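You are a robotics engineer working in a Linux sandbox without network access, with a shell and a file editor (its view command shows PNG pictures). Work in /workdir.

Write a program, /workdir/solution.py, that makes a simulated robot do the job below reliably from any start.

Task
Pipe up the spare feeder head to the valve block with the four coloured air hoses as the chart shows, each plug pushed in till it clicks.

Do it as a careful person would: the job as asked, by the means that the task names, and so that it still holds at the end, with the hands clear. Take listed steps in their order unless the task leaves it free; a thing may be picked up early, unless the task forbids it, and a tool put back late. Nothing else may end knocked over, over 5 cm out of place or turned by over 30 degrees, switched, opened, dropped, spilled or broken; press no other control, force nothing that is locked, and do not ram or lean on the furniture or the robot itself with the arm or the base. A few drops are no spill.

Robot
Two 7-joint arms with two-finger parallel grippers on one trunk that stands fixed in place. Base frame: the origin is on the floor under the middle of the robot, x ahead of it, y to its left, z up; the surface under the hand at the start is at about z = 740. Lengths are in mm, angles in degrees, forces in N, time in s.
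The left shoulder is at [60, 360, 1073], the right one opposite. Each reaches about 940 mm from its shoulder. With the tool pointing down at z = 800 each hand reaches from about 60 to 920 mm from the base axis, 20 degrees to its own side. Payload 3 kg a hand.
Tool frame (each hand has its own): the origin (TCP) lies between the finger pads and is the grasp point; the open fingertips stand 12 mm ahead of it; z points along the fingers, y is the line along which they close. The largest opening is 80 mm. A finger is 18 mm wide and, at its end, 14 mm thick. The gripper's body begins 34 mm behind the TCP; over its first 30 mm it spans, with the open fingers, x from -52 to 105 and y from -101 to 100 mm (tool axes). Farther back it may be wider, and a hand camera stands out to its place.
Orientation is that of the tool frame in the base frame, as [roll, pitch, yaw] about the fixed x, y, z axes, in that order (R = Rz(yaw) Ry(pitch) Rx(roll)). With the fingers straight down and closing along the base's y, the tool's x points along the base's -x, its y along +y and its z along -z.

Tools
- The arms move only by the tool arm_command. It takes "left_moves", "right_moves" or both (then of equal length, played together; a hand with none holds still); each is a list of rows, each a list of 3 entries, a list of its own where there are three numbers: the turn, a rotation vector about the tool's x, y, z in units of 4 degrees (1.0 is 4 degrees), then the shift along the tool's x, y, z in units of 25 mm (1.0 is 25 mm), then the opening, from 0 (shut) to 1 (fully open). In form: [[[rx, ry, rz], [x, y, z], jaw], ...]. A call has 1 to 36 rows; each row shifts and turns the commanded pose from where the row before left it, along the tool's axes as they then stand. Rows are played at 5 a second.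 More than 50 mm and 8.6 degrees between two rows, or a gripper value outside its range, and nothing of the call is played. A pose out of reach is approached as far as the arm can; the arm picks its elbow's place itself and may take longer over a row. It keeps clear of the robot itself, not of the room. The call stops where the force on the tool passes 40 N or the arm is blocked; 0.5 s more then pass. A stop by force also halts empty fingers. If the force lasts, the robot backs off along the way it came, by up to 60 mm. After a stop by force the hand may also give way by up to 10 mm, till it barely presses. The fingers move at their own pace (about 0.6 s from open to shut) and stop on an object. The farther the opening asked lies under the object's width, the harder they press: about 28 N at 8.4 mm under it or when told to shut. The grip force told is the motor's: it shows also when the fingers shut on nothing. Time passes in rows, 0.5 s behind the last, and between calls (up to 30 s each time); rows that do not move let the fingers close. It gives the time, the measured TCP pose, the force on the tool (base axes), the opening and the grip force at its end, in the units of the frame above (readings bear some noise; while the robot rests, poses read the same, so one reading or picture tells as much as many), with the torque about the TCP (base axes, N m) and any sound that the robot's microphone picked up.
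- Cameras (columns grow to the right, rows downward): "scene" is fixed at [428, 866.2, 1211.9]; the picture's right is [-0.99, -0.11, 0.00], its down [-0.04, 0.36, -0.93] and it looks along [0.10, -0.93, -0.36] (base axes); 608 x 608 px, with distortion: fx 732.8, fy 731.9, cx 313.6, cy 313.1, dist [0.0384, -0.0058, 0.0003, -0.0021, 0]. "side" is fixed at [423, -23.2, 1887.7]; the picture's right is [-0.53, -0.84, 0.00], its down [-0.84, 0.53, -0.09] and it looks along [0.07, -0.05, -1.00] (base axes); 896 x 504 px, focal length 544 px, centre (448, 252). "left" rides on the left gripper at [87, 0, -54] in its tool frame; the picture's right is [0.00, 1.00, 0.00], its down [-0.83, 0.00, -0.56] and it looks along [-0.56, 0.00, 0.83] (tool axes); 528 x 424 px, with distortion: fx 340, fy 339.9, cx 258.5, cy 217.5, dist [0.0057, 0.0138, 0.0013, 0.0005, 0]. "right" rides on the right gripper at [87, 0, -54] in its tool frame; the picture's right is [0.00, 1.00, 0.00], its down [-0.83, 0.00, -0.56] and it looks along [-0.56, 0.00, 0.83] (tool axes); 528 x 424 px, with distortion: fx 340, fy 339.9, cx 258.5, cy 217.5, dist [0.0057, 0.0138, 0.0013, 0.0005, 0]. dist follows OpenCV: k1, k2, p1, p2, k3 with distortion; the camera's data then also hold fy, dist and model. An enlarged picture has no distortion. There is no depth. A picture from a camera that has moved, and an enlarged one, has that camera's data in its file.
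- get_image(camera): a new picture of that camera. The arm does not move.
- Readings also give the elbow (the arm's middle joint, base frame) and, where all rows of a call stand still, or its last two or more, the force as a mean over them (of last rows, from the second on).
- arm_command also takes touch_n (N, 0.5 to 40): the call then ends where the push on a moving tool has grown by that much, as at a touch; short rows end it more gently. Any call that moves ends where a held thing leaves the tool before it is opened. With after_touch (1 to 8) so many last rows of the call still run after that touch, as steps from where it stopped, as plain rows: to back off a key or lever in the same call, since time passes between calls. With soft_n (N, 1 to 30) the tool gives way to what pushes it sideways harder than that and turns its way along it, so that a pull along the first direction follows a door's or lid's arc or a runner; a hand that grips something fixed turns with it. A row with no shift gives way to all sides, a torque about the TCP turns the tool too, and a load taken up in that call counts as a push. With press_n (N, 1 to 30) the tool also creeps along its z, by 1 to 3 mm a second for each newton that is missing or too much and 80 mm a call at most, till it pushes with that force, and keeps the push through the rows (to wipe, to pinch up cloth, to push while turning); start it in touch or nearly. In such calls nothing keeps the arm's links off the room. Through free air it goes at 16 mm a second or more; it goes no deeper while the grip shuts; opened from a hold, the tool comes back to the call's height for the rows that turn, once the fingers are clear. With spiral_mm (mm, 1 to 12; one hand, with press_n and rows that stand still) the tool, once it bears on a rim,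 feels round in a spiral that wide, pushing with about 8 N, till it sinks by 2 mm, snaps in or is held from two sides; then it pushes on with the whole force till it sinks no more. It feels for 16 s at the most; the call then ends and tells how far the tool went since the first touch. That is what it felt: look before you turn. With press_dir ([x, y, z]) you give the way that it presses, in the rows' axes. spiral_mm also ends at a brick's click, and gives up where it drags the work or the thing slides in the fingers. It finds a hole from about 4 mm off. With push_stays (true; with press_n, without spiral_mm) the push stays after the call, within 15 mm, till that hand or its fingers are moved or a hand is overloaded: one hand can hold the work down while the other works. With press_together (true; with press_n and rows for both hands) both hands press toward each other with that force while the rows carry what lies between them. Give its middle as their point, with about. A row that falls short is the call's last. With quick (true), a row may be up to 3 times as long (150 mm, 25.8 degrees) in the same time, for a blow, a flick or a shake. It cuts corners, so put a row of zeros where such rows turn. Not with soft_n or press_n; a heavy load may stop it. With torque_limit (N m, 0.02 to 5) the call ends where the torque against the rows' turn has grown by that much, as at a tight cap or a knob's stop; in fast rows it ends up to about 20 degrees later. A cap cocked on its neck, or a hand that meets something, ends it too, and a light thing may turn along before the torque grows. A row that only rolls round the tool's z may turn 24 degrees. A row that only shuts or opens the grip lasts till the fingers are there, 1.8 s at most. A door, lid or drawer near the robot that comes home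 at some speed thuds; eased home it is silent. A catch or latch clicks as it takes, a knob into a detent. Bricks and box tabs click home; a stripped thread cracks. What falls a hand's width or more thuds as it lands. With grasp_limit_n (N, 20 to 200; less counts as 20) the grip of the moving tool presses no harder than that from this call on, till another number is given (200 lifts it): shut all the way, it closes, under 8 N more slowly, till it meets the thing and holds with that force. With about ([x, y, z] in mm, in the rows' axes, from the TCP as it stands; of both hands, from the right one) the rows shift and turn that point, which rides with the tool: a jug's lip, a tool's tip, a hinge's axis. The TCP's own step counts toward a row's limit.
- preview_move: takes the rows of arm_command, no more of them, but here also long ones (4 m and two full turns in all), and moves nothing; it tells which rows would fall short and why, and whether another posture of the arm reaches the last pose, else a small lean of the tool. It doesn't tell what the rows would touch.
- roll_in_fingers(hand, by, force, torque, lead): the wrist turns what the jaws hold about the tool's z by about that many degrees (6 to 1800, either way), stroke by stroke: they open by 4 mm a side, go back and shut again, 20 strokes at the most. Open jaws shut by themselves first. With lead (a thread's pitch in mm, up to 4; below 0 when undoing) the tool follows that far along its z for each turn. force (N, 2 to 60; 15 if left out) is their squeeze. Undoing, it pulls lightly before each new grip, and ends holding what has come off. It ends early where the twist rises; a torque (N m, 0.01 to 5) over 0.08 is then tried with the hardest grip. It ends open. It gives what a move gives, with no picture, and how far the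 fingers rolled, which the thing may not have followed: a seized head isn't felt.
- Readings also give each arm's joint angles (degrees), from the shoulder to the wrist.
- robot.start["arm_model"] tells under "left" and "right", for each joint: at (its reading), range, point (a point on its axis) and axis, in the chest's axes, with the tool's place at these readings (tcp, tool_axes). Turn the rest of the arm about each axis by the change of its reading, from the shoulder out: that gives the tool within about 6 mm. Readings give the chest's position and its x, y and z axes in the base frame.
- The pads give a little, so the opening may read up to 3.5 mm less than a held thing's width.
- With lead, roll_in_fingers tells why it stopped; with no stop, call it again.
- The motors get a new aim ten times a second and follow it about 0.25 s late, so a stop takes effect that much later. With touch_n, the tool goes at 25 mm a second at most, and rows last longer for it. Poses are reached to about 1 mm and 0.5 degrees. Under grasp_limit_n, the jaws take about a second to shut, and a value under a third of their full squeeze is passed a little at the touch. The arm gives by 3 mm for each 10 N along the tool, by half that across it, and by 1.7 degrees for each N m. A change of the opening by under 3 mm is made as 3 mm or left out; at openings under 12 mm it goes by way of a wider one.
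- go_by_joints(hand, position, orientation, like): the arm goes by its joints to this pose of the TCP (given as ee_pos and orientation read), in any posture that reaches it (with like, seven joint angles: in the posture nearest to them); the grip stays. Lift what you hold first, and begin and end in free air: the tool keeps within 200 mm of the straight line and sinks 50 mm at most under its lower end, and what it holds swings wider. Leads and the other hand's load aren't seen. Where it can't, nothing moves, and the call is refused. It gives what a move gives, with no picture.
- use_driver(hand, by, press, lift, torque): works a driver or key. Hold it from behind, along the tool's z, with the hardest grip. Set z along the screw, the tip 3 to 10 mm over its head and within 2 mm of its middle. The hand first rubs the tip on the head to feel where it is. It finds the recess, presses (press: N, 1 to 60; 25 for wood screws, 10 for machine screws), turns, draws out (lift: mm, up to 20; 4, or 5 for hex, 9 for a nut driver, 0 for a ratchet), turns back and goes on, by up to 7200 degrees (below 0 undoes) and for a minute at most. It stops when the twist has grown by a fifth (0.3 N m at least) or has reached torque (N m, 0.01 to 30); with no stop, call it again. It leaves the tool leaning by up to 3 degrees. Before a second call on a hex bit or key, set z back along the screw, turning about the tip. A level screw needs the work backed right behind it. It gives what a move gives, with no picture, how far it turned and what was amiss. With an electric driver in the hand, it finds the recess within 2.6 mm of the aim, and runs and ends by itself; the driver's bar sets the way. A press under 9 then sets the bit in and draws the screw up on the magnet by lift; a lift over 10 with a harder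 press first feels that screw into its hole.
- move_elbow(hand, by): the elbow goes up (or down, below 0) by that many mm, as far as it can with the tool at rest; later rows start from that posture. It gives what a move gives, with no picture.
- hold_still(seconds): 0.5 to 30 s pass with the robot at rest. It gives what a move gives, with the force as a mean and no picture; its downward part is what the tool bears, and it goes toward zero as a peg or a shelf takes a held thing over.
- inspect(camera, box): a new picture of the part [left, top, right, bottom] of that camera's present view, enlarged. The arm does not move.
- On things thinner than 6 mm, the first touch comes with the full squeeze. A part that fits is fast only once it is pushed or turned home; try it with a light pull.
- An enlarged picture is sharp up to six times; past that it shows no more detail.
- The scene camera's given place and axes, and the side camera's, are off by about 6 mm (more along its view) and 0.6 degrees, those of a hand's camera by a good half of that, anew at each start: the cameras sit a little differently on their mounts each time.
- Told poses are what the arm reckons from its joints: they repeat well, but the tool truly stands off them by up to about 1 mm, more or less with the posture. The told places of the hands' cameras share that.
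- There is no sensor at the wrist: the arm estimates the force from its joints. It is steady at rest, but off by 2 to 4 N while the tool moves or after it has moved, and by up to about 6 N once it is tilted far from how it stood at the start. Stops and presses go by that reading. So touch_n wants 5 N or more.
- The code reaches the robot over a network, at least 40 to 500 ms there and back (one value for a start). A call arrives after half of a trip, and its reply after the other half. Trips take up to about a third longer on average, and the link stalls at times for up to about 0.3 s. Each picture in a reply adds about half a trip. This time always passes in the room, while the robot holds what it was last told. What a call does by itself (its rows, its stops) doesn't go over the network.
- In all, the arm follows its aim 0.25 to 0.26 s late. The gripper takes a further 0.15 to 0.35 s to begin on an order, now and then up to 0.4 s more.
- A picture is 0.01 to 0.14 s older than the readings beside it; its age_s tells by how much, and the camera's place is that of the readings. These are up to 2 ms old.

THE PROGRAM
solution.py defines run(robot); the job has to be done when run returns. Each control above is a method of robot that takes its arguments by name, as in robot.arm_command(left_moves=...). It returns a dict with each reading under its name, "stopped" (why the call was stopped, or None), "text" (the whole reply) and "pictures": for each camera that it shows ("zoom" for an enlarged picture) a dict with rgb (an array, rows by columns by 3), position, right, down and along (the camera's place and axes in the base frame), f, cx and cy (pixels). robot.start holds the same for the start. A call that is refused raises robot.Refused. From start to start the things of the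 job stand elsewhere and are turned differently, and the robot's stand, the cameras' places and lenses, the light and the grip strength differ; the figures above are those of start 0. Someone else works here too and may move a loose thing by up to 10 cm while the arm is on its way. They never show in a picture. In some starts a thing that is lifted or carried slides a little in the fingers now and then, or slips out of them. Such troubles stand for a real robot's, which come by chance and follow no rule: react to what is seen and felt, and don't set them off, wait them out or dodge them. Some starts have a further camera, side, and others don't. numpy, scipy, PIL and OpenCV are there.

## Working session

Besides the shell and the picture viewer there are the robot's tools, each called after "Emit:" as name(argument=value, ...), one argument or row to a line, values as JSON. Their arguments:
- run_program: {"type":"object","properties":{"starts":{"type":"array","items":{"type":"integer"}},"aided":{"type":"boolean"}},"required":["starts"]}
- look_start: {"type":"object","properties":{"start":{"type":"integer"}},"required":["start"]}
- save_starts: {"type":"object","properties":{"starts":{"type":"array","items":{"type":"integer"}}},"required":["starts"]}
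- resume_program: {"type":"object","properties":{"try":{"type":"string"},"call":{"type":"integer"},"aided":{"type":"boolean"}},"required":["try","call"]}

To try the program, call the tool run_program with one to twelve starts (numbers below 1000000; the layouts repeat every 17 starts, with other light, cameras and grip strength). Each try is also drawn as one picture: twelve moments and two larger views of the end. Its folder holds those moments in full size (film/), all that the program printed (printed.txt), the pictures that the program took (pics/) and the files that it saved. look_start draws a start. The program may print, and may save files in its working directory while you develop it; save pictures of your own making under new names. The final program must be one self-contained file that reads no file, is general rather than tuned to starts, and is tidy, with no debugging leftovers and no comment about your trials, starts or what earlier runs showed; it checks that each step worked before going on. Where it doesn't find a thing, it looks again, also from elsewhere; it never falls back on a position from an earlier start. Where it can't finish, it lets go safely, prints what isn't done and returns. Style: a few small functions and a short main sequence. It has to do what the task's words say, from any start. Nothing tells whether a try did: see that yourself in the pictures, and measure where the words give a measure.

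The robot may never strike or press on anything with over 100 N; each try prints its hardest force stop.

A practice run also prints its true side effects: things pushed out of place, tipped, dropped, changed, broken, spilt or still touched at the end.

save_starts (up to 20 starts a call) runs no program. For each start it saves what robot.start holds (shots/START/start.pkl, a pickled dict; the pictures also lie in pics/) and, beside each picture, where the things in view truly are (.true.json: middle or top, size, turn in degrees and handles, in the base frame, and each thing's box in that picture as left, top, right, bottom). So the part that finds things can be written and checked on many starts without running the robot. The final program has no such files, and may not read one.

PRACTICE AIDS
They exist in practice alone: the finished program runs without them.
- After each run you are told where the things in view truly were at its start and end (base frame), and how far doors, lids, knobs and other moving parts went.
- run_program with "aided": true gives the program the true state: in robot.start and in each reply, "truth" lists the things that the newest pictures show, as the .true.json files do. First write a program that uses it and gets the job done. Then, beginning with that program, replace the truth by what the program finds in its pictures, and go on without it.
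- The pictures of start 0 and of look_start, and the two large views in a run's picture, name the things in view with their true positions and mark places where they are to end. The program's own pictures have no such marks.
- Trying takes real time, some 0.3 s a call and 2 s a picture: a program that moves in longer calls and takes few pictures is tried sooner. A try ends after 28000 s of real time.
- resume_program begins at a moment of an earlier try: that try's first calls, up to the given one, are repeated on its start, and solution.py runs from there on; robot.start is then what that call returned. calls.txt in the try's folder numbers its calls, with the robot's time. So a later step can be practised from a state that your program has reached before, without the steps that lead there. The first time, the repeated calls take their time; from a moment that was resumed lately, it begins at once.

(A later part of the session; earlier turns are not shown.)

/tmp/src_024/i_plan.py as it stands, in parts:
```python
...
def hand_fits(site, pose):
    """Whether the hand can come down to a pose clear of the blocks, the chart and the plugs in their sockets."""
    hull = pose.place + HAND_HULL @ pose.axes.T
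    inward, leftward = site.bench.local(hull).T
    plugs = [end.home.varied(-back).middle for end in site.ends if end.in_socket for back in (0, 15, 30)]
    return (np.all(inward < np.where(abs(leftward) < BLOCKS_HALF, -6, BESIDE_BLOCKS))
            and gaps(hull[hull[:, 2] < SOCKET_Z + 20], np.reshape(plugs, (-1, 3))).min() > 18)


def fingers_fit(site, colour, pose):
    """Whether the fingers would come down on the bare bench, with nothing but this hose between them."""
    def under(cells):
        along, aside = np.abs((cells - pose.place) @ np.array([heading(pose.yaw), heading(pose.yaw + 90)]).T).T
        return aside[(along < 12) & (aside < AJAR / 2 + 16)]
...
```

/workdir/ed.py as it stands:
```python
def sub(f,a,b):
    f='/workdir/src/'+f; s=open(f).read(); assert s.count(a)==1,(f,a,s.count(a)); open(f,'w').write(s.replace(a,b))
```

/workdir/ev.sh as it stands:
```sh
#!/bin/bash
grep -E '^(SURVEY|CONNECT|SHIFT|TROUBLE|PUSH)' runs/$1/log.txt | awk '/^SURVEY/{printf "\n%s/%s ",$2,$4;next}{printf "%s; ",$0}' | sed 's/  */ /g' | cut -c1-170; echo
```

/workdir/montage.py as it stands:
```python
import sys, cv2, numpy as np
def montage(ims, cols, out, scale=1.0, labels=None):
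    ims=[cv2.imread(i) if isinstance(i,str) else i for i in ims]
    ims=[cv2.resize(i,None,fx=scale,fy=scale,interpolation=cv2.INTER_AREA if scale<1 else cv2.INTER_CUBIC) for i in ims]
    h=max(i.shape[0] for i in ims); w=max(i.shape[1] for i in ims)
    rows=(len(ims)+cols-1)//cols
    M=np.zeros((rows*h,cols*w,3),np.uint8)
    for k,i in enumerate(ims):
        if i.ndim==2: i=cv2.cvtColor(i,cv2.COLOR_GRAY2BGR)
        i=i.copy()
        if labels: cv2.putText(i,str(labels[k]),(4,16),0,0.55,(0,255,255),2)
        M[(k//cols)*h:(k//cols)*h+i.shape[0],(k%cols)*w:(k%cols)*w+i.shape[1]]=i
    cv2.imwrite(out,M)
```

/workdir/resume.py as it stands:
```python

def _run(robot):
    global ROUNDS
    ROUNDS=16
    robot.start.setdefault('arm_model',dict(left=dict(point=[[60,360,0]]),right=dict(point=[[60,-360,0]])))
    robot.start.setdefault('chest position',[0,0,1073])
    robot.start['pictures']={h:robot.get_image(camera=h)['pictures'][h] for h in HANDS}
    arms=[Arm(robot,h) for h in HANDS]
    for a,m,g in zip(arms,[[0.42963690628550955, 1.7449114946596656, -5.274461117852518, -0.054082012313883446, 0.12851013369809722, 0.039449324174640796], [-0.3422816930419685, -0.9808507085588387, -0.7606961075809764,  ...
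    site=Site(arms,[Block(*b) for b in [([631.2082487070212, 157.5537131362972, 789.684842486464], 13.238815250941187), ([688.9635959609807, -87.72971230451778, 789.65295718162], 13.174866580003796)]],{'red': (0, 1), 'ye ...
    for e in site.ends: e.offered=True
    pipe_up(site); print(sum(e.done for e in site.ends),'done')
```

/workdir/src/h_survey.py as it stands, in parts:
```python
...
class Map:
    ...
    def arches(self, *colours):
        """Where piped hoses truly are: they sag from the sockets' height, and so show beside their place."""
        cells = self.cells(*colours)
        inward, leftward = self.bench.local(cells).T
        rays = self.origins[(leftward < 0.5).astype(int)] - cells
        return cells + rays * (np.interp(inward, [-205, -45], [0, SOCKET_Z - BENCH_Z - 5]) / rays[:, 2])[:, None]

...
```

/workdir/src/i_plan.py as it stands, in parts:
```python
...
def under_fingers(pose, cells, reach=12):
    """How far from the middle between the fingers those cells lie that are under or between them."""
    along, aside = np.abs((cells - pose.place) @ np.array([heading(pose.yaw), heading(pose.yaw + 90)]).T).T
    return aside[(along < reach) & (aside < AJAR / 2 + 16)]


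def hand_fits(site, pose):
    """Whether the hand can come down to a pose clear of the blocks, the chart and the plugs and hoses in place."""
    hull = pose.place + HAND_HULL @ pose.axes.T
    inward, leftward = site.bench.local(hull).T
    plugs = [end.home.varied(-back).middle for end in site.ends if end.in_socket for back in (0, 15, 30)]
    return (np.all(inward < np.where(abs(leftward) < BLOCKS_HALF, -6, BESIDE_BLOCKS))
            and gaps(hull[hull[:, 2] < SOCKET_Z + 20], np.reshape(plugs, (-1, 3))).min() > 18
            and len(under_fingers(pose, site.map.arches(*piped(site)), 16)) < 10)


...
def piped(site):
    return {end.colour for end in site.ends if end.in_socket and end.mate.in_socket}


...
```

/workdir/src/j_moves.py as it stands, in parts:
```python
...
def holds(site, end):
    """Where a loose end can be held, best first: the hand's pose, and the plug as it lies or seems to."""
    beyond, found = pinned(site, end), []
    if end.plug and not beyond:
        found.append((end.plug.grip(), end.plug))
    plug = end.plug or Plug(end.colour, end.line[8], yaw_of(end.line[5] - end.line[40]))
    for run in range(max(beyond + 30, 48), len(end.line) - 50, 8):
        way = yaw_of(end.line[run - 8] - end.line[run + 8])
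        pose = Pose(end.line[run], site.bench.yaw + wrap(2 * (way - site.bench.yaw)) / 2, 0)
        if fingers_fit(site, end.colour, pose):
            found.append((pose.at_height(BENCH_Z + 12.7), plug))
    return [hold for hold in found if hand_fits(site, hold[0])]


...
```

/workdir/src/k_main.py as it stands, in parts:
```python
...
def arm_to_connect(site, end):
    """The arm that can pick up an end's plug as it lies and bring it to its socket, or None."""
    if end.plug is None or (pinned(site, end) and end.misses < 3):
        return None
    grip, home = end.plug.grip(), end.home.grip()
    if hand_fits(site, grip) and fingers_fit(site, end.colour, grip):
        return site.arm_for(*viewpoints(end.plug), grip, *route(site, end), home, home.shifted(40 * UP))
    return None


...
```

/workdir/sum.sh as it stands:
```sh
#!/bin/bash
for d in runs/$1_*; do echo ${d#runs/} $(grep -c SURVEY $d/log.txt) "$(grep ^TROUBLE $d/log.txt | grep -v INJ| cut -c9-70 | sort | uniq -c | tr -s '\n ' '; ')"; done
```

Emit:
run_program(
  starts=[306,307,308,309,310,311,312,313,314,316,320,322],
)

```text
start 306: the program ran to its end; ended at 583 s after 400 calls; force stops 0; side effects: none; picture: runs/034_start306/film.png
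truly, at the start (base frame, mm): red air hose middle [479.0, -89.0, 743.0]; red hose plug middle [600.0, -83.0, 747.0], turned -109.0 degrees; red hose plug middle [570.0, -168.0, 747.0], turned -109.0 degrees; blue air hose middle [529.0, 296.0, 743.0]; blue hose plug middle [636.0, 241.0, 747.0], turned -139.0 degrees; blue hose plug middle [567.0, 182.0, 747.0], turned -139.0 degrees; yellow air hose middle [460.0, 48.0, 743.0]; yellow hose plug middle [579.0, 62.0, 747.0], turned -105.0 degrees; yellow hose plug middle [556.0, -25.0, 747.0], turned -105.0 degrees; green air hose middle [392.0, -397.0, 743.0]; green hose plug middle [495.0, -333.0, 747.0], turned -80.0 degrees; green hose plug middle [510.0, -422.0, 747.0], turned -80.0 degrees; hose chart middle [866.0, -222.0, 913.0], turned -117.0 degrees
truly, at the end (base frame, mm): red air hose middle [585.0, 5.0, 771.0]; red hose plug middle [694.0, 134.0, 790.0], turned -101.0 degrees; red hose plug middle [633.0, -157.0, 790.0], turned -102.0 degrees; blue air hose middle [564.0, 8.0, 768.0]; blue hose plug middle [684.0, 90.0, 790.0], turned -102.0 degrees; blue hose plug middle [642.0, -112.0, 790.0], turned -102.0 degrees; yellow air hose middle [565.0, -85.0, 774.0]; yellow hose plug middle [675.0, 44.0, 790.0], turned -101.0 degrees; yellow hose plug middle [614.0, -247.0, 790.0], turned -102.0 degrees; green air hose middle [544.0, -80.0, 772.0]; green hose plug middle [666.0, 0.0, 790.0], turned -101.0 degrees; green hose plug middle [623.0, -202.0, 790.0], turned -102.0 degrees; hose chart middle [866.0, -222.0, 913.0], turned -117.0 degrees
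All eight plugs are clicked in.

start 307: the program ran to its end; ended at 878 s after 468 calls; force stops 0; side effects: none; picture: runs/034_start307/film.png
truly, at the start (base frame, mm): red air hose middle [378.0, -35.0, 743.0]; red hose plug middle [497.0, -47.0, 747.0], turned -118.0 degrees; red hose plug middle [455.0, -127.0, 747.0], turned -118.0 degrees; blue air hose middle [288.0, 437.0, 743.0]; blue hose plug middle [408.0, 424.0, 747.0], turned -118.0 degrees; blue hose plug middle [365.0, 345.0, 747.0], turned -118.0 degrees; yellow air hose middle [305.0, 257.0, 743.0]; yellow hose plug middle [425.0, 250.0, 747.0], turned -115.0 degrees; yellow hose plug middle [387.0, 168.0, 747.0], turned -115.0 degrees; green air hose middle [382.0, -312.0, 743.0]; green hose plug middle [451.0, -214.0, 747.0], turned -57.0 degrees; green hose plug middle [500.0, -289.0, 747.0], turned -57.0 degrees; hose chart middle [802.0, 13.0, 913.0], turned -97.0 degrees
truly, at the end (base frame, mm): red air hose middle [473.0, 138.0, 777.0]; red hose plug middle [549.0, 290.0, 790.0], turned -87.0 degrees; red hose plug middle [562.0, -7.0, 790.0], turned -88.0 degrees; blue air hose middle [453.0, 135.0, 776.0]; blue hose plug middle [551.0, 244.0, 790.0], turned -88.0 degrees; blue hose plug middle [560.0, 39.0, 790.0], turned -88.0 degrees; yellow air hose middle [478.0, 46.0, 776.0]; yellow hose plug middle [553.0, 198.0, 790.0], turned -87.0 degrees; yellow hose plug middle [566.0, -99.0, 790.0], turned -88.0 degrees; green air hose middle [459.0, 46.0, 764.0]; green hose plug middle [555.0, 152.0, 790.0], turned -87.0 degrees; green hose plug middle [564.0, -53.0, 790.0], turned -88.0 degrees; hose chart middle [802.0, 13.0, 913.0], turned -97.0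 degrees
All eight plugs are clicked in.

start 308: the program ran to its end; ended at 627 s after 409 calls; force stops 0; side effects: none; picture: runs/034_start308/film.png
truly, at the start (base frame, mm): red air hose middle [479.0, 153.0, 743.0]; red hose plug middle [595.0, 184.0, 747.0], turned -98.0 degrees; red hose plug middle [585.0, 95.0, 747.0], turned -97.0 degrees; blue air hose middle [448.0, 527.0, 743.0]; blue hose plug middle [569.0, 527.0, 747.0], turned -112.0 degrees; blue hose plug middle [535.0, 444.0, 747.0], turned -112.0 degrees; yellow air hose middle [367.0, 209.0, 744.0]; yellow hose plug middle [474.0, 280.0, 747.0], turned -75.0 degrees; yellow hose plug middle [483.0, 171.0, 748.0], turned -85.0 degrees; green air hose middle [542.0, -97.0, 743.0]; green hose plug middle [659.0, -72.0, 747.0], turned -100.0 degrees; green hose plug middle [644.0, -161.0, 747.0], turned -100.0 degrees
truly, at the end (base frame, mm): red air hose middle [538.0, 188.0, 771.0]; red hose plug middle [587.0, 350.0, 790.0], turned -78.0 degrees; red hose plug middle [646.0, 58.0, 790.0], turned -79.0 degrees; blue air hose middle [516.0, 183.0, 772.0]; blue hose plug middle [596.0, 305.0, 790.0], turned -79.0 degrees; blue hose plug middle [637.0, 103.0, 790.0], turned -79.0 degrees; yellow air hose middle [554.0, 98.0, 774.0]; yellow hose plug middle [605.0, 260.0, 790.0], turned -78.0 degrees; yellow hose plug middle [664.0, -32.0, 790.0], turned -79.0 degrees; green air hose middle [534.0, 95.0, 770.0]; green hose plug middle [614.0, 215.0, 790.0], turned -78.0 degrees; green hose plug middle [655.0, 13.0, 790.0], turned -79.0 degrees
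All eight plugs are clicked in.

start 309: the program ran to its end; ended at 733 s after 387 calls; force stops 0; side effects: none; picture: runs/034_start309/film.png
truly, at the start (base frame, mm): red air hose middle [475.0, -28.0, 743.0]; red hose plug middle [595.0, -27.0, 747.0], turned -111.0 degrees; red hose plug middle [562.0, -110.0, 747.0], turned -111.0 degrees; blue air hose middle [313.0, 415.0, 741.0]; blue hose plug middle [433.0, 413.0, 747.0], turned -112.0 degrees; blue hose plug middle [399.0, 331.0, 747.0], turned -112.0 degrees; yellow air hose middle [486.0, 221.0, 743.0]; yellow hose plug middle [568.0, 309.0, 747.0], turned -65.0 degrees; yellow hose plug middle [606.0, 228.0, 747.0], turned -65.0 degrees; green air hose middle [584.0, -181.0, 743.0]; green hose plug middle [698.0, -145.0, 747.0], turned -94.0 degrees; green hose plug middle [692.0, -234.0, 747.0], turned -94.0 degrees; hose chart middle [910.0, 37.0, 913.0], turned -94.0 degrees
truly, at the end (base frame, mm): red air hose middle [561.0, 147.0, 772.0]; red hose plug middle [619.0, 306.0, 790.0], turned -81.0 degrees; red hose plug middle [661.0, 11.0, 790.0], turned -82.0 degrees; blue air hose middle [539.0, 143.0, 772.0]; blue hose plug middle [626.0, 261.0, 790.0], turned -82.0 degrees; blue hose plug middle [655.0, 57.0, 790.0], turned -82.0 degrees; yellow air hose middle [573.0, 56.0, 773.0]; yellow hose plug middle [632.0, 215.0, 790.0], turned -81.0 degrees; yellow hose plug middle [674.0, -80.0, 790.0], turned -83.0 degrees; green air hose middle [552.0, 54.0, 770.0]; green hose plug middle [639.0, 169.0, 790.0], turned -81.0 degrees; green hose plug middle [668.0, -34.0, 790.0], turned -82.0 degrees; hose chart middle [910.0, 37.0, 913.0], turned -94.0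 degrees
All eight plugs are clicked in.

start 310: the program ran to its end; ended at 694 s after 456 calls; force stops 0; side effects: none; picture: runs/034_start310/film.png
truly, at the start (base frame, mm): red air hose middle [544.0, -75.0, 743.0]; red hose plug middle [664.0, -65.0, 747.0], turned -107.0 degrees; red hose plug middle [638.0, -151.0, 747.0], turned -107.0 degrees; blue air hose middle [499.0, 404.0, 741.0]; blue hose plug middle [617.0, 381.0, 747.0], turned -123.0 degrees; blue hose plug middle [569.0, 306.0, 747.0], turned -123.0 degrees; yellow air hose middle [492.0, 139.0, 743.0]; yellow hose plug middle [612.0, 124.0, 747.0], turned -119.0 degrees; yellow hose plug middle [568.0, 45.0, 747.0], turned -119.0 degrees; green air hose middle [396.0, -285.0, 743.0]; green hose plug middle [516.0, -280.0, 747.0], turned -109.0 degrees; green hose plug middle [486.0, -364.0, 747.0], turned -109.0 degrees
truly, at the end (base frame, mm): red air hose middle [628.0, 58.0, 772.0]; red hose plug middle [742.0, 183.0, 790.0], turned -103.0 degrees; red hose plug middle [671.0, -106.0, 790.0], turned -104.0 degrees; blue air hose middle [607.0, 62.0, 772.0]; blue hose plug middle [731.0, 138.0, 790.0], turned -104.0 degrees; blue hose plug middle [682.0, -61.0, 790.0], turned -105.0 degrees; yellow air hose middle [605.0, -32.0, 773.0]; yellow hose plug middle [720.0, 93.0, 790.0], turned -104.0 degrees; yellow hose plug middle [648.0, -195.0, 790.0], turned -105.0 degrees; green air hose middle [585.0, -25.0, 770.0]; green hose plug middle [709.0, 49.0, 790.0], turned -103.0 degrees; green hose plug middle [659.0, -151.0, 790.0], turned -104.0 degrees
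All eight plugs are clicked in.

start 311: the program ran to its end; ended at 647 s after 399 calls; force stops 0; side effects: none; picture: runs/034_start311/film.png
truly, at the start (base frame, mm): red air hose middle [556.0, 34.0, 750.0]; red hose plug middle [675.0, 65.0, 747.0], turned -103.0 degrees; red hose plug middle [655.0, -23.0, 747.0], turned -103.0 degrees; blue air hose middle [599.0, 381.0, 743.0]; blue hose plug middle [718.0, 402.0, 747.0], turned -102.0 degrees; blue hose plug middle [699.0, 314.0, 747.0], turned -102.0 degrees; yellow air hose middle [451.0, -45.0, 743.0]; yellow hose plug middle [517.0, 57.0, 747.0], turned -54.0 degrees; yellow hose plug middle [569.0, -16.0, 747.0], turned -54.0 degrees; green air hose middle [479.0, -219.0, 743.0]; green hose plug middle [595.0, -187.0, 747.0], turned -96.0 degrees; green hose plug middle [585.0, -277.0, 747.0], turned -96.0 degrees
truly, at the end (base frame, mm): red air hose middle [609.0, 67.0, 773.0]; red hose plug middle [680.0, 222.0, 790.0], turned -85.0 degrees; red hose plug middle [699.0, -75.0, 790.0], turned -87.0 degrees; blue air hose middle [587.0, 66.0, 773.0]; blue hose plug middle [683.0, 176.0, 790.0], turned -87.0 degrees; blue hose plug middle [696.0, -29.0, 790.0], turned -87.0 degrees; yellow air hose middle [613.0, -23.0, 774.0]; yellow hose plug middle [686.0, 130.0, 790.0], turned -86.0 degrees; yellow hose plug middle [705.0, -167.0, 790.0], turned -88.0 degrees; green air hose middle [593.0, -24.0, 771.0]; green hose plug middle [689.0, 84.0, 790.0], turned -86.0 degrees; green hose plug middle [702.0, -121.0, 790.0], turned -86.0 degrees; hose chart middle [929.0, -5.0, 913.0], turned -73.0 degrees
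All eight plugs are clicked in.

start 312: the program ran to its end; ended at 756 s after 422 calls; force stops 0; side effects: none; picture: runs/034_start312/film.png
truly, at the start (base frame, mm): red air hose middle [365.0, -186.0, 743.0]; red hose plug middle [464.0, -117.0, 747.0], turned -77.0 degrees; red hose plug middle [484.0, -205.0, 747.0], turned -77.0 degrees; blue air hose middle [350.0, 428.0, 743.0]; blue hose plug middle [470.0, 416.0, 747.0], turned -117.0 degrees; blue hose plug middle [429.0, 337.0, 747.0], turned -117.0 degrees; yellow air hose middle [288.0, 150.0, 743.0]; yellow hose plug middle [404.0, 182.0, 747.0], turned -96.0 degrees; yellow hose plug middle [395.0, 93.0, 747.0], turned -96.0 degrees; green air hose middle [343.0, -309.0, 743.0]; green hose plug middle [462.0, -292.0, 747.0], turned -103.0 degrees; green hose plug middle [441.0, -379.0, 747.0], turned -103.0 degrees; hose chart middle [814.0, -71.0, 913.0], turned -92.0 degrees
truly, at the end (base frame, mm): red air hose middle [443.0, 69.0, 775.0]; red hose plug middle [523.0, 219.0, 790.0], turned -88.0 degrees; red hose plug middle [527.0, -79.0, 790.0], turned -90.0 degrees; blue air hose middle [423.0, 68.0, 772.0]; blue hose plug middle [524.0, 173.0, 790.0], turned -90.0 degrees; blue hose plug middle [526.0, -33.0, 790.0], turned -90.0 degrees; yellow air hose middle [446.0, -23.0, 770.0]; yellow hose plug middle [524.0, 127.0, 790.0], turned -89.0 degrees; yellow hose plug middle [528.0, -171.0, 790.0], turned -90.0 degrees; green air hose middle [426.0, -23.0, 765.0]; green hose plug middle [525.0, 81.0, 790.0], turned -89.0 degrees; green hose plug middle [527.0, -125.0, 790.0], turned -90.0 degrees
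All eight plugs are clicked in.

start 313: the program ran to its end; ended at 572 s after 407 calls; force stops 0; side effects: none; picture: runs/034_start313/film.png
truly, at the start (base frame, mm): red air hose middle [360.0, -181.0, 743.0]; red hose plug middle [454.0, -106.0, 747.0], turned -73.0 degrees; red hose plug middle [480.0, -192.0, 747.0], turned -73.0 degrees; blue air hose middle [516.0, 210.0, 743.0]; blue hose plug middle [608.0, 287.0, 747.0], turned -72.0 degrees; blue hose plug middle [637.0, 202.0, 747.0], turned -72.0 degrees; yellow air hose middle [400.0, 11.0, 743.0]; yellow hose plug middle [514.0, 50.0, 747.0], turned -93.0 degrees; yellow hose plug middle [510.0, -39.0, 747.0], turned -93.0 degrees; green air hose middle [390.0, -371.0, 743.0]; green hose plug middle [504.0, -333.0, 747.0], turned -93.0 degrees; green hose plug middle [499.0, -422.0, 747.0], turned -93.0 degrees; hose chart middle [807.0, -167.0, 913.0], turned -94.0 degrees
truly, at the end (base frame, mm): red air hose middle [466.0, -74.0, 773.0]; red hose plug middle [550.0, 72.0, 790.0], turned -91.0 degrees; red hose plug middle [542.0, -225.0, 790.0], turned -92.0 degrees; blue air hose middle [444.0, -76.0, 772.0]; blue hose plug middle [549.0, 26.0, 790.0], turned -92.0 degrees; blue hose plug middle [544.0, -179.0, 790.0], turned -92.0 degrees; yellow air hose middle [461.0, -166.0, 777.0]; yellow hose plug middle [548.0, -20.0, 790.0], turned -91.0 degrees; yellow hose plug middle [540.0, -317.0, 790.0], turned -92.0 degrees; green air hose middle [443.0, -165.0, 766.0]; green hose plug middle [547.0, -66.0, 790.0], turned -91.0 degrees; green hose plug middle [541.0, -271.0, 790.0], turned -92.0 degrees
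All eight plugs are clicked in.

start 314: the program ran to its end; ended at 590 s after 384 calls; force stops 0; side effects: none; picture: runs/034_start314/film.png
truly, at the start (base frame, mm): red air hose middle [398.0, -357.0, 743.0]; red hose plug middle [504.0, -302.0, 747.0], turned -83.0 degrees; red hose plug middle [515.0, -391.0, 747.0], turned -83.0 degrees; blue air hose middle [383.0, 120.0, 741.0]; blue hose plug middle [499.0, 152.0, 747.0], turned -96.0 degrees; blue hose plug middle [489.0, 63.0, 747.0], turned -96.0 degrees; yellow air hose middle [495.0, -86.0, 743.0]; yellow hose plug middle [616.0, -81.0, 747.0], turned -109.0 degrees; yellow hose plug middle [586.0, -166.0, 747.0], turned -109.0 degrees; green air hose middle [321.0, -483.0, 743.0]; green hose plug middle [422.0, -418.0, 747.0], turned -79.0 degrees; green hose plug middle [439.0, -506.0, 747.0], turned -79.0 degrees
truly, at the end (base frame, mm): red air hose middle [543.0, -128.0, 774.0]; red hose plug middle [657.0, -2.0, 790.0], turned -103.0 degrees; red hose plug middle [588.0, -292.0, 790.0], turned -104.0 degrees; blue air hose middle [523.0, -125.0, 770.0]; blue hose plug middle [646.0, -47.0, 790.0], turned -103.0 degrees; blue hose plug middle [599.0, -247.0, 790.0], turned -103.0 degrees; yellow air hose middle [523.0, -218.0, 771.0]; yellow hose plug middle [636.0, -92.0, 790.0], turned -103.0 degrees; yellow hose plug middle [567.0, -381.0, 790.0], turned -104.0 degrees; green air hose middle [502.0, -212.0, 772.0]; green hose plug middle [625.0, -136.0, 790.0], turned -103.0 degrees; green hose plug middle [578.0, -337.0, 790.0], turned -103.0 degrees; hose chart middle [793.0, -217.0, 913.0], turned -102.0 degrees
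All eight plugs are clicked in.

start 316: the program ran to its end; ended at 675 s after 393 calls; force stops 0; side effects: none; picture: runs/034_start316/film.png
truly, at the start (base frame, mm): red air hose middle [499.0, -5.0, 743.0]; red hose plug middle [619.0, -7.0, 747.0], turned -113.0 degrees; red hose plug middle [584.0, -90.0, 747.0], turned -113.0 degrees; blue air hose middle [605.0, 423.0, 743.0]; blue hose plug middle [720.0, 389.0, 747.0], turned -129.0 degrees; blue hose plug middle [664.0, 318.0, 747.0], turned -129.0 degrees; yellow air hose middle [427.0, 31.0, 745.0]; yellow hose plug middle [542.0, 66.0, 747.0], turned -95.0 degrees; yellow hose plug middle [536.0, -22.0, 748.0], turned -96.0 degrees; green air hose middle [354.0, -309.0, 741.0]; green hose plug middle [467.0, -269.0, 747.0], turned -93.0 degrees; green hose plug middle [463.0, -358.0, 747.0], turned -92.0 degrees; hose chart middle [892.0, -43.0, 913.0], turned -84.0 degrees
truly, at the end (base frame, mm): red air hose middle [587.0, 17.0, 773.0]; red hose plug middle [678.0, 161.0, 790.0], turned -93.0 degrees; red hose plug middle [657.0, -136.0, 790.0], turned -94.0 degrees; blue air hose middle [565.0, 18.0, 773.0]; blue hose plug middle [675.0, 115.0, 790.0], turned -94.0 degrees; blue hose plug middle [661.0, -90.0, 790.0], turned -94.0 degrees; yellow air hose middle [580.0, -74.0, 774.0]; yellow hose plug middle [672.0, 69.0, 790.0], turned -93.0 degrees; yellow hose plug middle [651.0, -228.0, 790.0], turned -95.0 degrees; green air hose middle [559.0, -71.0, 771.0]; green hose plug middle [669.0, 23.0, 790.0], turned -94.0 degrees; green hose plug middle [654.0, -182.0, 790.0], turned -94.0 degrees
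All eight plugs are clicked in.

start 320: the program ran to its end; ended at 584 s after 359 calls; force stops 0; side effects: none; picture: runs/034_start320/film.png
truly, at the start (base frame, mm): red air hose middle [395.0, 2.0, 743.0]; red hose plug middle [481.0, 86.0, 747.0], turned -68.0 degrees; red hose plug middle [515.0, 2.0, 747.0], turned -68.0 degrees; blue air hose middle [448.0, 289.0, 743.0]; blue hose plug middle [495.0, 400.0, 747.0], turned -45.0 degrees; blue hose plug middle [559.0, 337.0, 747.0], turned -45.0 degrees; yellow air hose middle [385.0, 153.0, 744.0]; yellow hose plug middle [445.0, 257.0, 748.0], turned -52.0 degrees; yellow hose plug middle [501.0, 187.0, 747.0], turned -51.0 degrees; green air hose middle [393.0, -233.0, 743.0]; green hose plug middle [478.0, -147.0, 747.0], turned -66.0 degrees; green hose plug middle [514.0, -230.0, 747.0], turned -66.0 degrees; hose chart middle [777.0, 49.0, 913.0], turned -84.0 degrees
truly, at the end (base frame, mm): red air hose middle [490.0, 132.0, 771.0]; red hose plug middle [557.0, 288.0, 790.0], turned -84.0 degrees; red hose plug middle [584.0, -9.0, 790.0], turned -85.0 degrees; blue air hose middle [470.0, 130.0, 768.0]; blue hose plug middle [561.0, 242.0, 790.0], turned -85.0 degrees; blue hose plug middle [580.0, 37.0, 790.0], turned -85.0 degrees; yellow air hose middle [498.0, 40.0, 774.0]; yellow hose plug middle [565.0, 196.0, 790.0], turned -85.0 degrees; yellow hose plug middle [592.0, -100.0, 790.0], turned -85.0 degrees; green air hose middle [477.0, 39.0, 771.0]; green hose plug middle [569.0, 151.0, 790.0], turned -85.0 degrees; green hose plug middle [588.0, -55.0, 790.0], turned -85.0 degrees; hose chart middle [777.0, 49.0, 913.0], turned -84.0 degrees
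All eight plugs are clicked in.

start 322: the program ran to its end; ended at 828 s after 578 calls; force stops 0; side effects: none; picture: runs/034_start322/film.png
truly, at the start (base frame, mm): red air hose middle [540.0, 20.0, 743.0]; red hose plug middle [660.0, 8.0, 747.0], turned -118.0 degrees; red hose plug middle [618.0, -72.0, 747.0], turned -118.0 degrees; blue air hose middle [601.0, 272.0, 743.0]; blue hose plug middle [672.0, 369.0, 747.0], turned -58.0 degrees; blue hose plug middle [719.0, 292.0, 747.0], turned -58.0 degrees; yellow air hose middle [410.0, 52.0, 744.0]; yellow hose plug middle [489.0, 142.0, 747.0], turned -63.0 degrees; yellow hose plug middle [531.0, 61.0, 748.0], turned -64.0 degrees; green air hose middle [419.0, -296.0, 743.0]; green hose plug middle [504.0, -211.0, 747.0], turned -67.0 degrees; green hose plug middle [539.0, -294.0, 747.0], turned -67.0 degrees; hose chart middle [870.0, -116.0, 913.0], turned -91.0 degrees
truly, at the end (base frame, mm): red air hose middle [454.0, -64.0, 754.0]; red hose plug middle [652.0, -83.0, 790.0], turned -92.0 degrees; red hose plug middle [333.0, -45.0, 623.0], turned 175.0 degrees; blue air hose middle [563.0, 73.0, 768.0]; blue hose plug middle [672.0, 168.0, 790.0], turned -94.0 degrees; blue hose plug middle [656.0, -37.0, 790.0], turned -95.0 degrees; yellow air hose middle [456.0, -98.0, 763.0]; yellow hose plug middle [645.0, -175.0, 790.0], turned 58.0 degrees; yellow hose plug middle [320.0, -41.0, 647.0], turned 153.0 degrees; green air hose middle [552.0, -21.0, 786.0]; green hose plug middle [664.0, 76.0, 790.0], turned -94.0 degrees; green hose plug middle [648.0, -129.0, 790.0], turned -94.0 degrees; hose chart middle [870.0, -116.0, 913.0], turned -91.0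 degrees
Giving up: there is no room to take hold of the yellow hose
Not clicked in: the red plug at the valve block, the yellow plug at the valve block.
```

```bash
cd /workdir && ./sum.sh 034; ./ev.sh 034_start322 | head -24; cat > crop.py <<'E'
import cv2,sys
from montage import *
ids=[int(a) for a in sys.argv[2:]]
ims=[cv2.copyMakeBorder(cv2.imread(f'runs/{sys.argv[1]}/map{i:02d}.png')[:,250:900],1,1,1,1,cv2.BORDER_CONSTANT,value=(90,90,90)) for i in ids]
montage(ims,3,'v/m.png',0.75,ids)
E
python3 crop.py 034_start322 0 1 2 3 4 5 6 7 8 9 10 11 12 13 14
```

```text
034_start306 12 
034_start307 14 
034_start308 12 
034_start309 11 
034_start310 15  1 the fingers came down on something; 1 the green plug does not lie as it seemed to;
034_start311 12 
034_start312 12 
034_start313 12 
034_start314 10  1 the right hand did not arrive (out of reach);
034_start316 11 
034_start320 10 
034_start322 33  1 the fingers came down on something; 6 there is no room to take hold of the red hose; 12 there is no room to take hold of the yellow hose;

0/0 SHIFT yellow 1 right lean 20 [-116.1 162.8] 13 -> [-187. 103.4] 6; 
1/0 SHIFT yellow -1 right lean 20 [-173.6 -32. ] -15 -> [-186.9 36. ] -8; 
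2/0 SHIFT yellow -1 left lean 20 [-187.1 32.6] 1 -> [-227. -145.7] 0; 
3/0 SHIFT red 1 left lean 0 [-291.4 -195.9] -60 -> [-254.8 -123.2] -82; 
4/0 SHIFT blue -1 right lean 0 [-105.2 208.3] 52 -> [-155.5 178.4] 52; 
5/0 CONNECT blue -1 right [-100.3 226.2] 42; 
6/1 CONNECT blue 1 right [-172.5 157.3] 70; 
7/2 SHIFT red 1 right lean 0 [-120.2 -101.7] -23 -> [-245.1 -14.3] -23; 
8/2 SHIFT red 1 right lean 20 [-215.5 -15. ] -18 -> [-236.9 -37.8] -9; TROUBLE the fingers came down on something; 
9/2 SHIFT red 1 right lean 0 [-264.4 -7. ] -11 -> [-265.2 133.6] -11; 
10/2 CONNECT red -1 right [-216.5 130. ] 8; 
11/3 TROUBLE there is no room to take hold of the red hose; 
12/3 TROUBLE there is no room to take hold of the red hose; 
13/3 TROUBLE there is no room to take hold of the red hose; 
14/3 TROUBLE there is no room to take hold of the red hose; 
15/3 TROUBLE there is no room to take hold of the red hose; 
16/3 TROUBLE there is no room to take hold of the red hose; 
17/3 CONNECT green 1 left [ -67.6 -181. ] 21; 
18/4 CONNECT green -1 left [-162.2 -164.7] -62; 
19/5 CONNECT yellow -1 right [-201.6 58. ] -39; 
20/5 PUSH HOME yellow -1; 
21/6 TROUBLE there is no room to take hold of the yellow hose; 
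22/6 TROUBLE there is no room to take hold of the yellow hose; 
```

View /workdir/v/m.png

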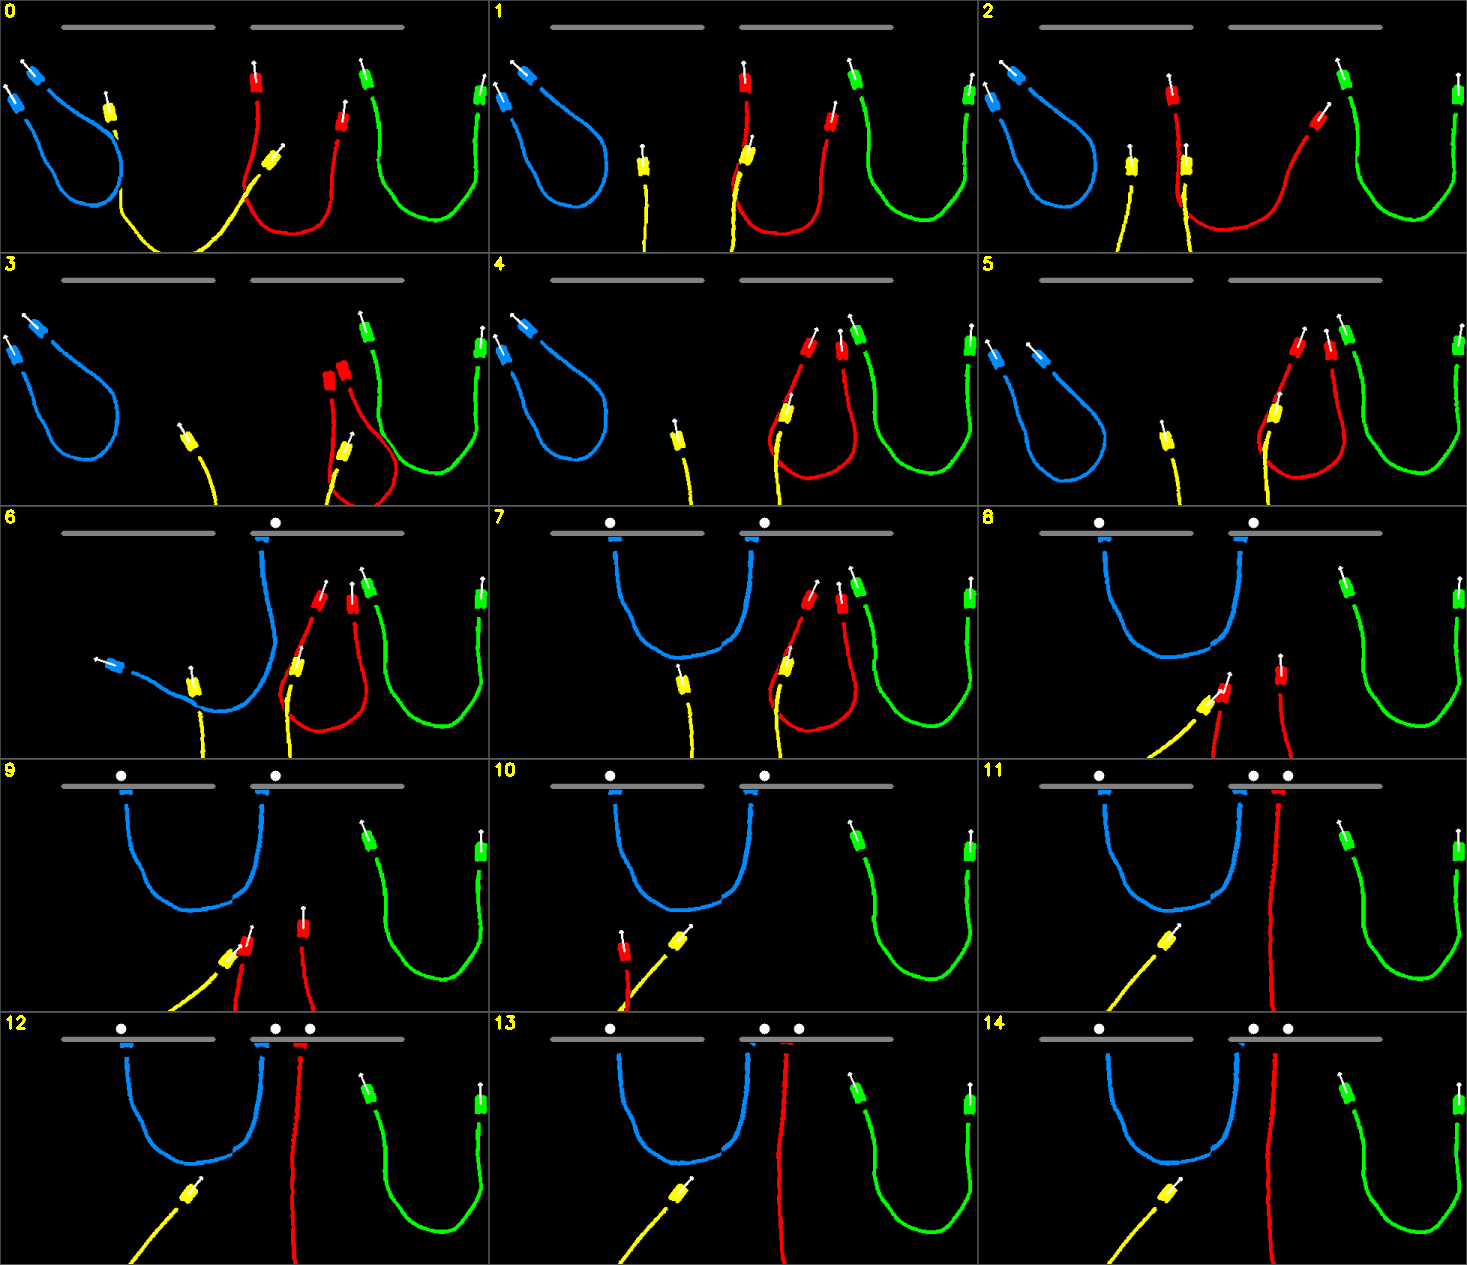

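```bash
cd /workdir && awk '/^SURVEY 11/,/^SURVEY 12/' runs/034_start322/log.txt | cut -c1-200 | head; awk '/^SURVEY 21/,/^SURVEY 22/' runs/034_start322/log.txt | cut -c1-200 | head -4; grep -B8 "^SURVEY 11" runs/034_start322/log.txt | cut -c1-60; python3 - <<'E'
from ed import sub
sub('i_plan.py','''clear of the blocks, the chart and the plugs and hoses in place."""''','''clear of the blocks, the chart and the plugs in their sockets."""''')
sub('i_plan.py','''np.reshape(plugs, (-1, 3))).min() > 18
            and len(under_fingers(pose, site.map.arches(*piped(site)), 16)) < 10)
''','''np.reshape(plugs, (-1, 3))).min() > 18)


def grip_fits(site, pose):
    """Whether the hand fits at a pose and no piped hose can get between its open fingers."""
    return hand_fits(site, pose) and len(under_fingers(pose, site.map.arches(*piped(site)), 16)) < 10
''')
sub('j_moves.py','if hand_fits(site, hold[0])','if grip_fits(site, hold[0])')
sub('k_main.py','if hand_fits(site, grip) and','if grip_fits(site, grip) and')
E
```

```text
SURVEY 11 done 3
TROUBLE there is no room to take hold of the red hose
# 358 570.5 l 3  [575.1, 245.0, 1111.6] [-179.5, -25.3, 174.7] F [0.4, 2.1, -2.4] o 79.6 J [3, 12, 9, 95, 2, 99, 7] 
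# 359 571.8 r 3  [541.9, -191.8, 1109.4] [-179.9, -25.0, 175.3] F [-0.6, 1.1, 0.5] o 79.8 J [16, 7, 0, 102, 8, 95, 19] 
# 360 get_image left
# 361 get_image right
# 362 inspect left
   socket blue -0.2 1.0
# 363 inspect right
   socket red -0.4 1.0
SURVEY 21 done 6
TROUBLE there is no room to take hold of the yellow hose
# 513 781.2 r 3  [540.4, -191.4, 1108.3] [-179.7, -25.0, 175.3] F [-0.5, 1.0, -0.3] o 79.6 J [9, 7, 8, 102, 8, 95, 20] 
# 514 782.5 l 3  [576.7, 246.8, 1109.5] [179.9, -24.9, 175.4] F [0.5, 1.2, -1.9] o 80.1 J [10, 12, 2, 95, 2, 98, 7] 
# 353 567.6 l 9  [575.2, 244.8, 1111.6] [-179.6, -25.3, 174.
# 354 get_image left
# 355 get_image right
# 356 inspect left
   socket blue -0.4 1.0
# 357 inspect right
   socket red -0.4 1.0
   socket blue -0.4 1.0
SURVEY 11 done 3
```

```bash
cd /workdir && ls && cat mk.py && cat mkres.py && wc -l src/*.py
```

```text
__pycache__
base.py
classify.py
clicks.py
crop.py
dev.py
ed.py
ev.sh
exp1.py
exp2.py
exp3.py
exp4.py
frames.pkl
geo.py
hl.sh
inject.py
kin.py
maps.py
margins.py
mk.py
mkres.py
montage.py
pics
resume.py
runs
scramble.py
shed.py
shots
show.py
solution.py
src
src_024_backup
start0
sum.sh
t1.py
t10.py
t11.py
t12.py
t13.py
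t14.py
t15.py
t16.py
t17.py
t18.py
t19.py
t2.py
t20.py
t21.py
t22.py
t3.py
t30.pkl
t30.py
t31.py
t32.py
t33.py
t34.pkl
t34.py
t35.py
t4.py
t40.py
t41.py
t42.py
t43.py
t44.py
t45.py
t5.py
t6.py
t7.py
t8.py
t9.py
v
wrap.py
import glob,sys
src=''.join(open(f).read() for f in sorted(glob.glob('/workdir/src/*.py')))
for a in sys.argv[1:]: src+='\n'+open(a).read()
open('/workdir/solution.py','w').write(src)
import sys,pickle,os,numpy as np
c=pickle.load(open(f'/workdir/runs/{sys.argv[1]}/cal.pkl','rb'))
open('/workdir/resume.py','w').write(f'''
def _run(robot):
    global ROUNDS
    ROUNDS={sys.argv[2]}
    robot.start.setdefault('arm_model',dict(left=dict(point=[[60,360,0]]),right=dict(point=[[60,-360,0]])))
    robot.start.setdefault('chest position',[0,0,1073])
    robot.start['pictures']={{h:robot.get_image(camera=h)['pictures'][h] for h in HANDS}}
    arms=[Arm(robot,h) for h in HANDS]
    for a,m,g in zip(arms,{[m.tolist() for m in c['mounts']]},{[g.tolist() for g in c['gains']]}): a.mount,a.gains,a.easy_joints=np.array(m),np.array(g),[0,0,0,115,0,70,0]
    site=Site(arms,[Block(*b) for b in {[(b[0].tolist(),float(b[1])) for b in c['blocks']]}],{{'red': (0, 1), 'yellow': (2, 3), 'green': (3, 2), 'blue': (1, 0)}})
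    for e in site.ends: e.offered=e.pushed_home=True
    pipe_up(site); print(sum(e.done for e in site.ends),'done')
''')
os.system('cd /workdir && python3 mk.py wrap.py resume.py')
   47 src/a_head.py
   69 src/b_view.py
   78 src/c_blocks.py
  141 src/d_arm.py
   66 src/e_find.py
   28 src/f_chart.py
   81 src/g_plugs.py
  150 src/h_survey.py
   94 src/i_plan.py
  190 src/j_moves.py
   92 src/k_main.py
 1036 total
```

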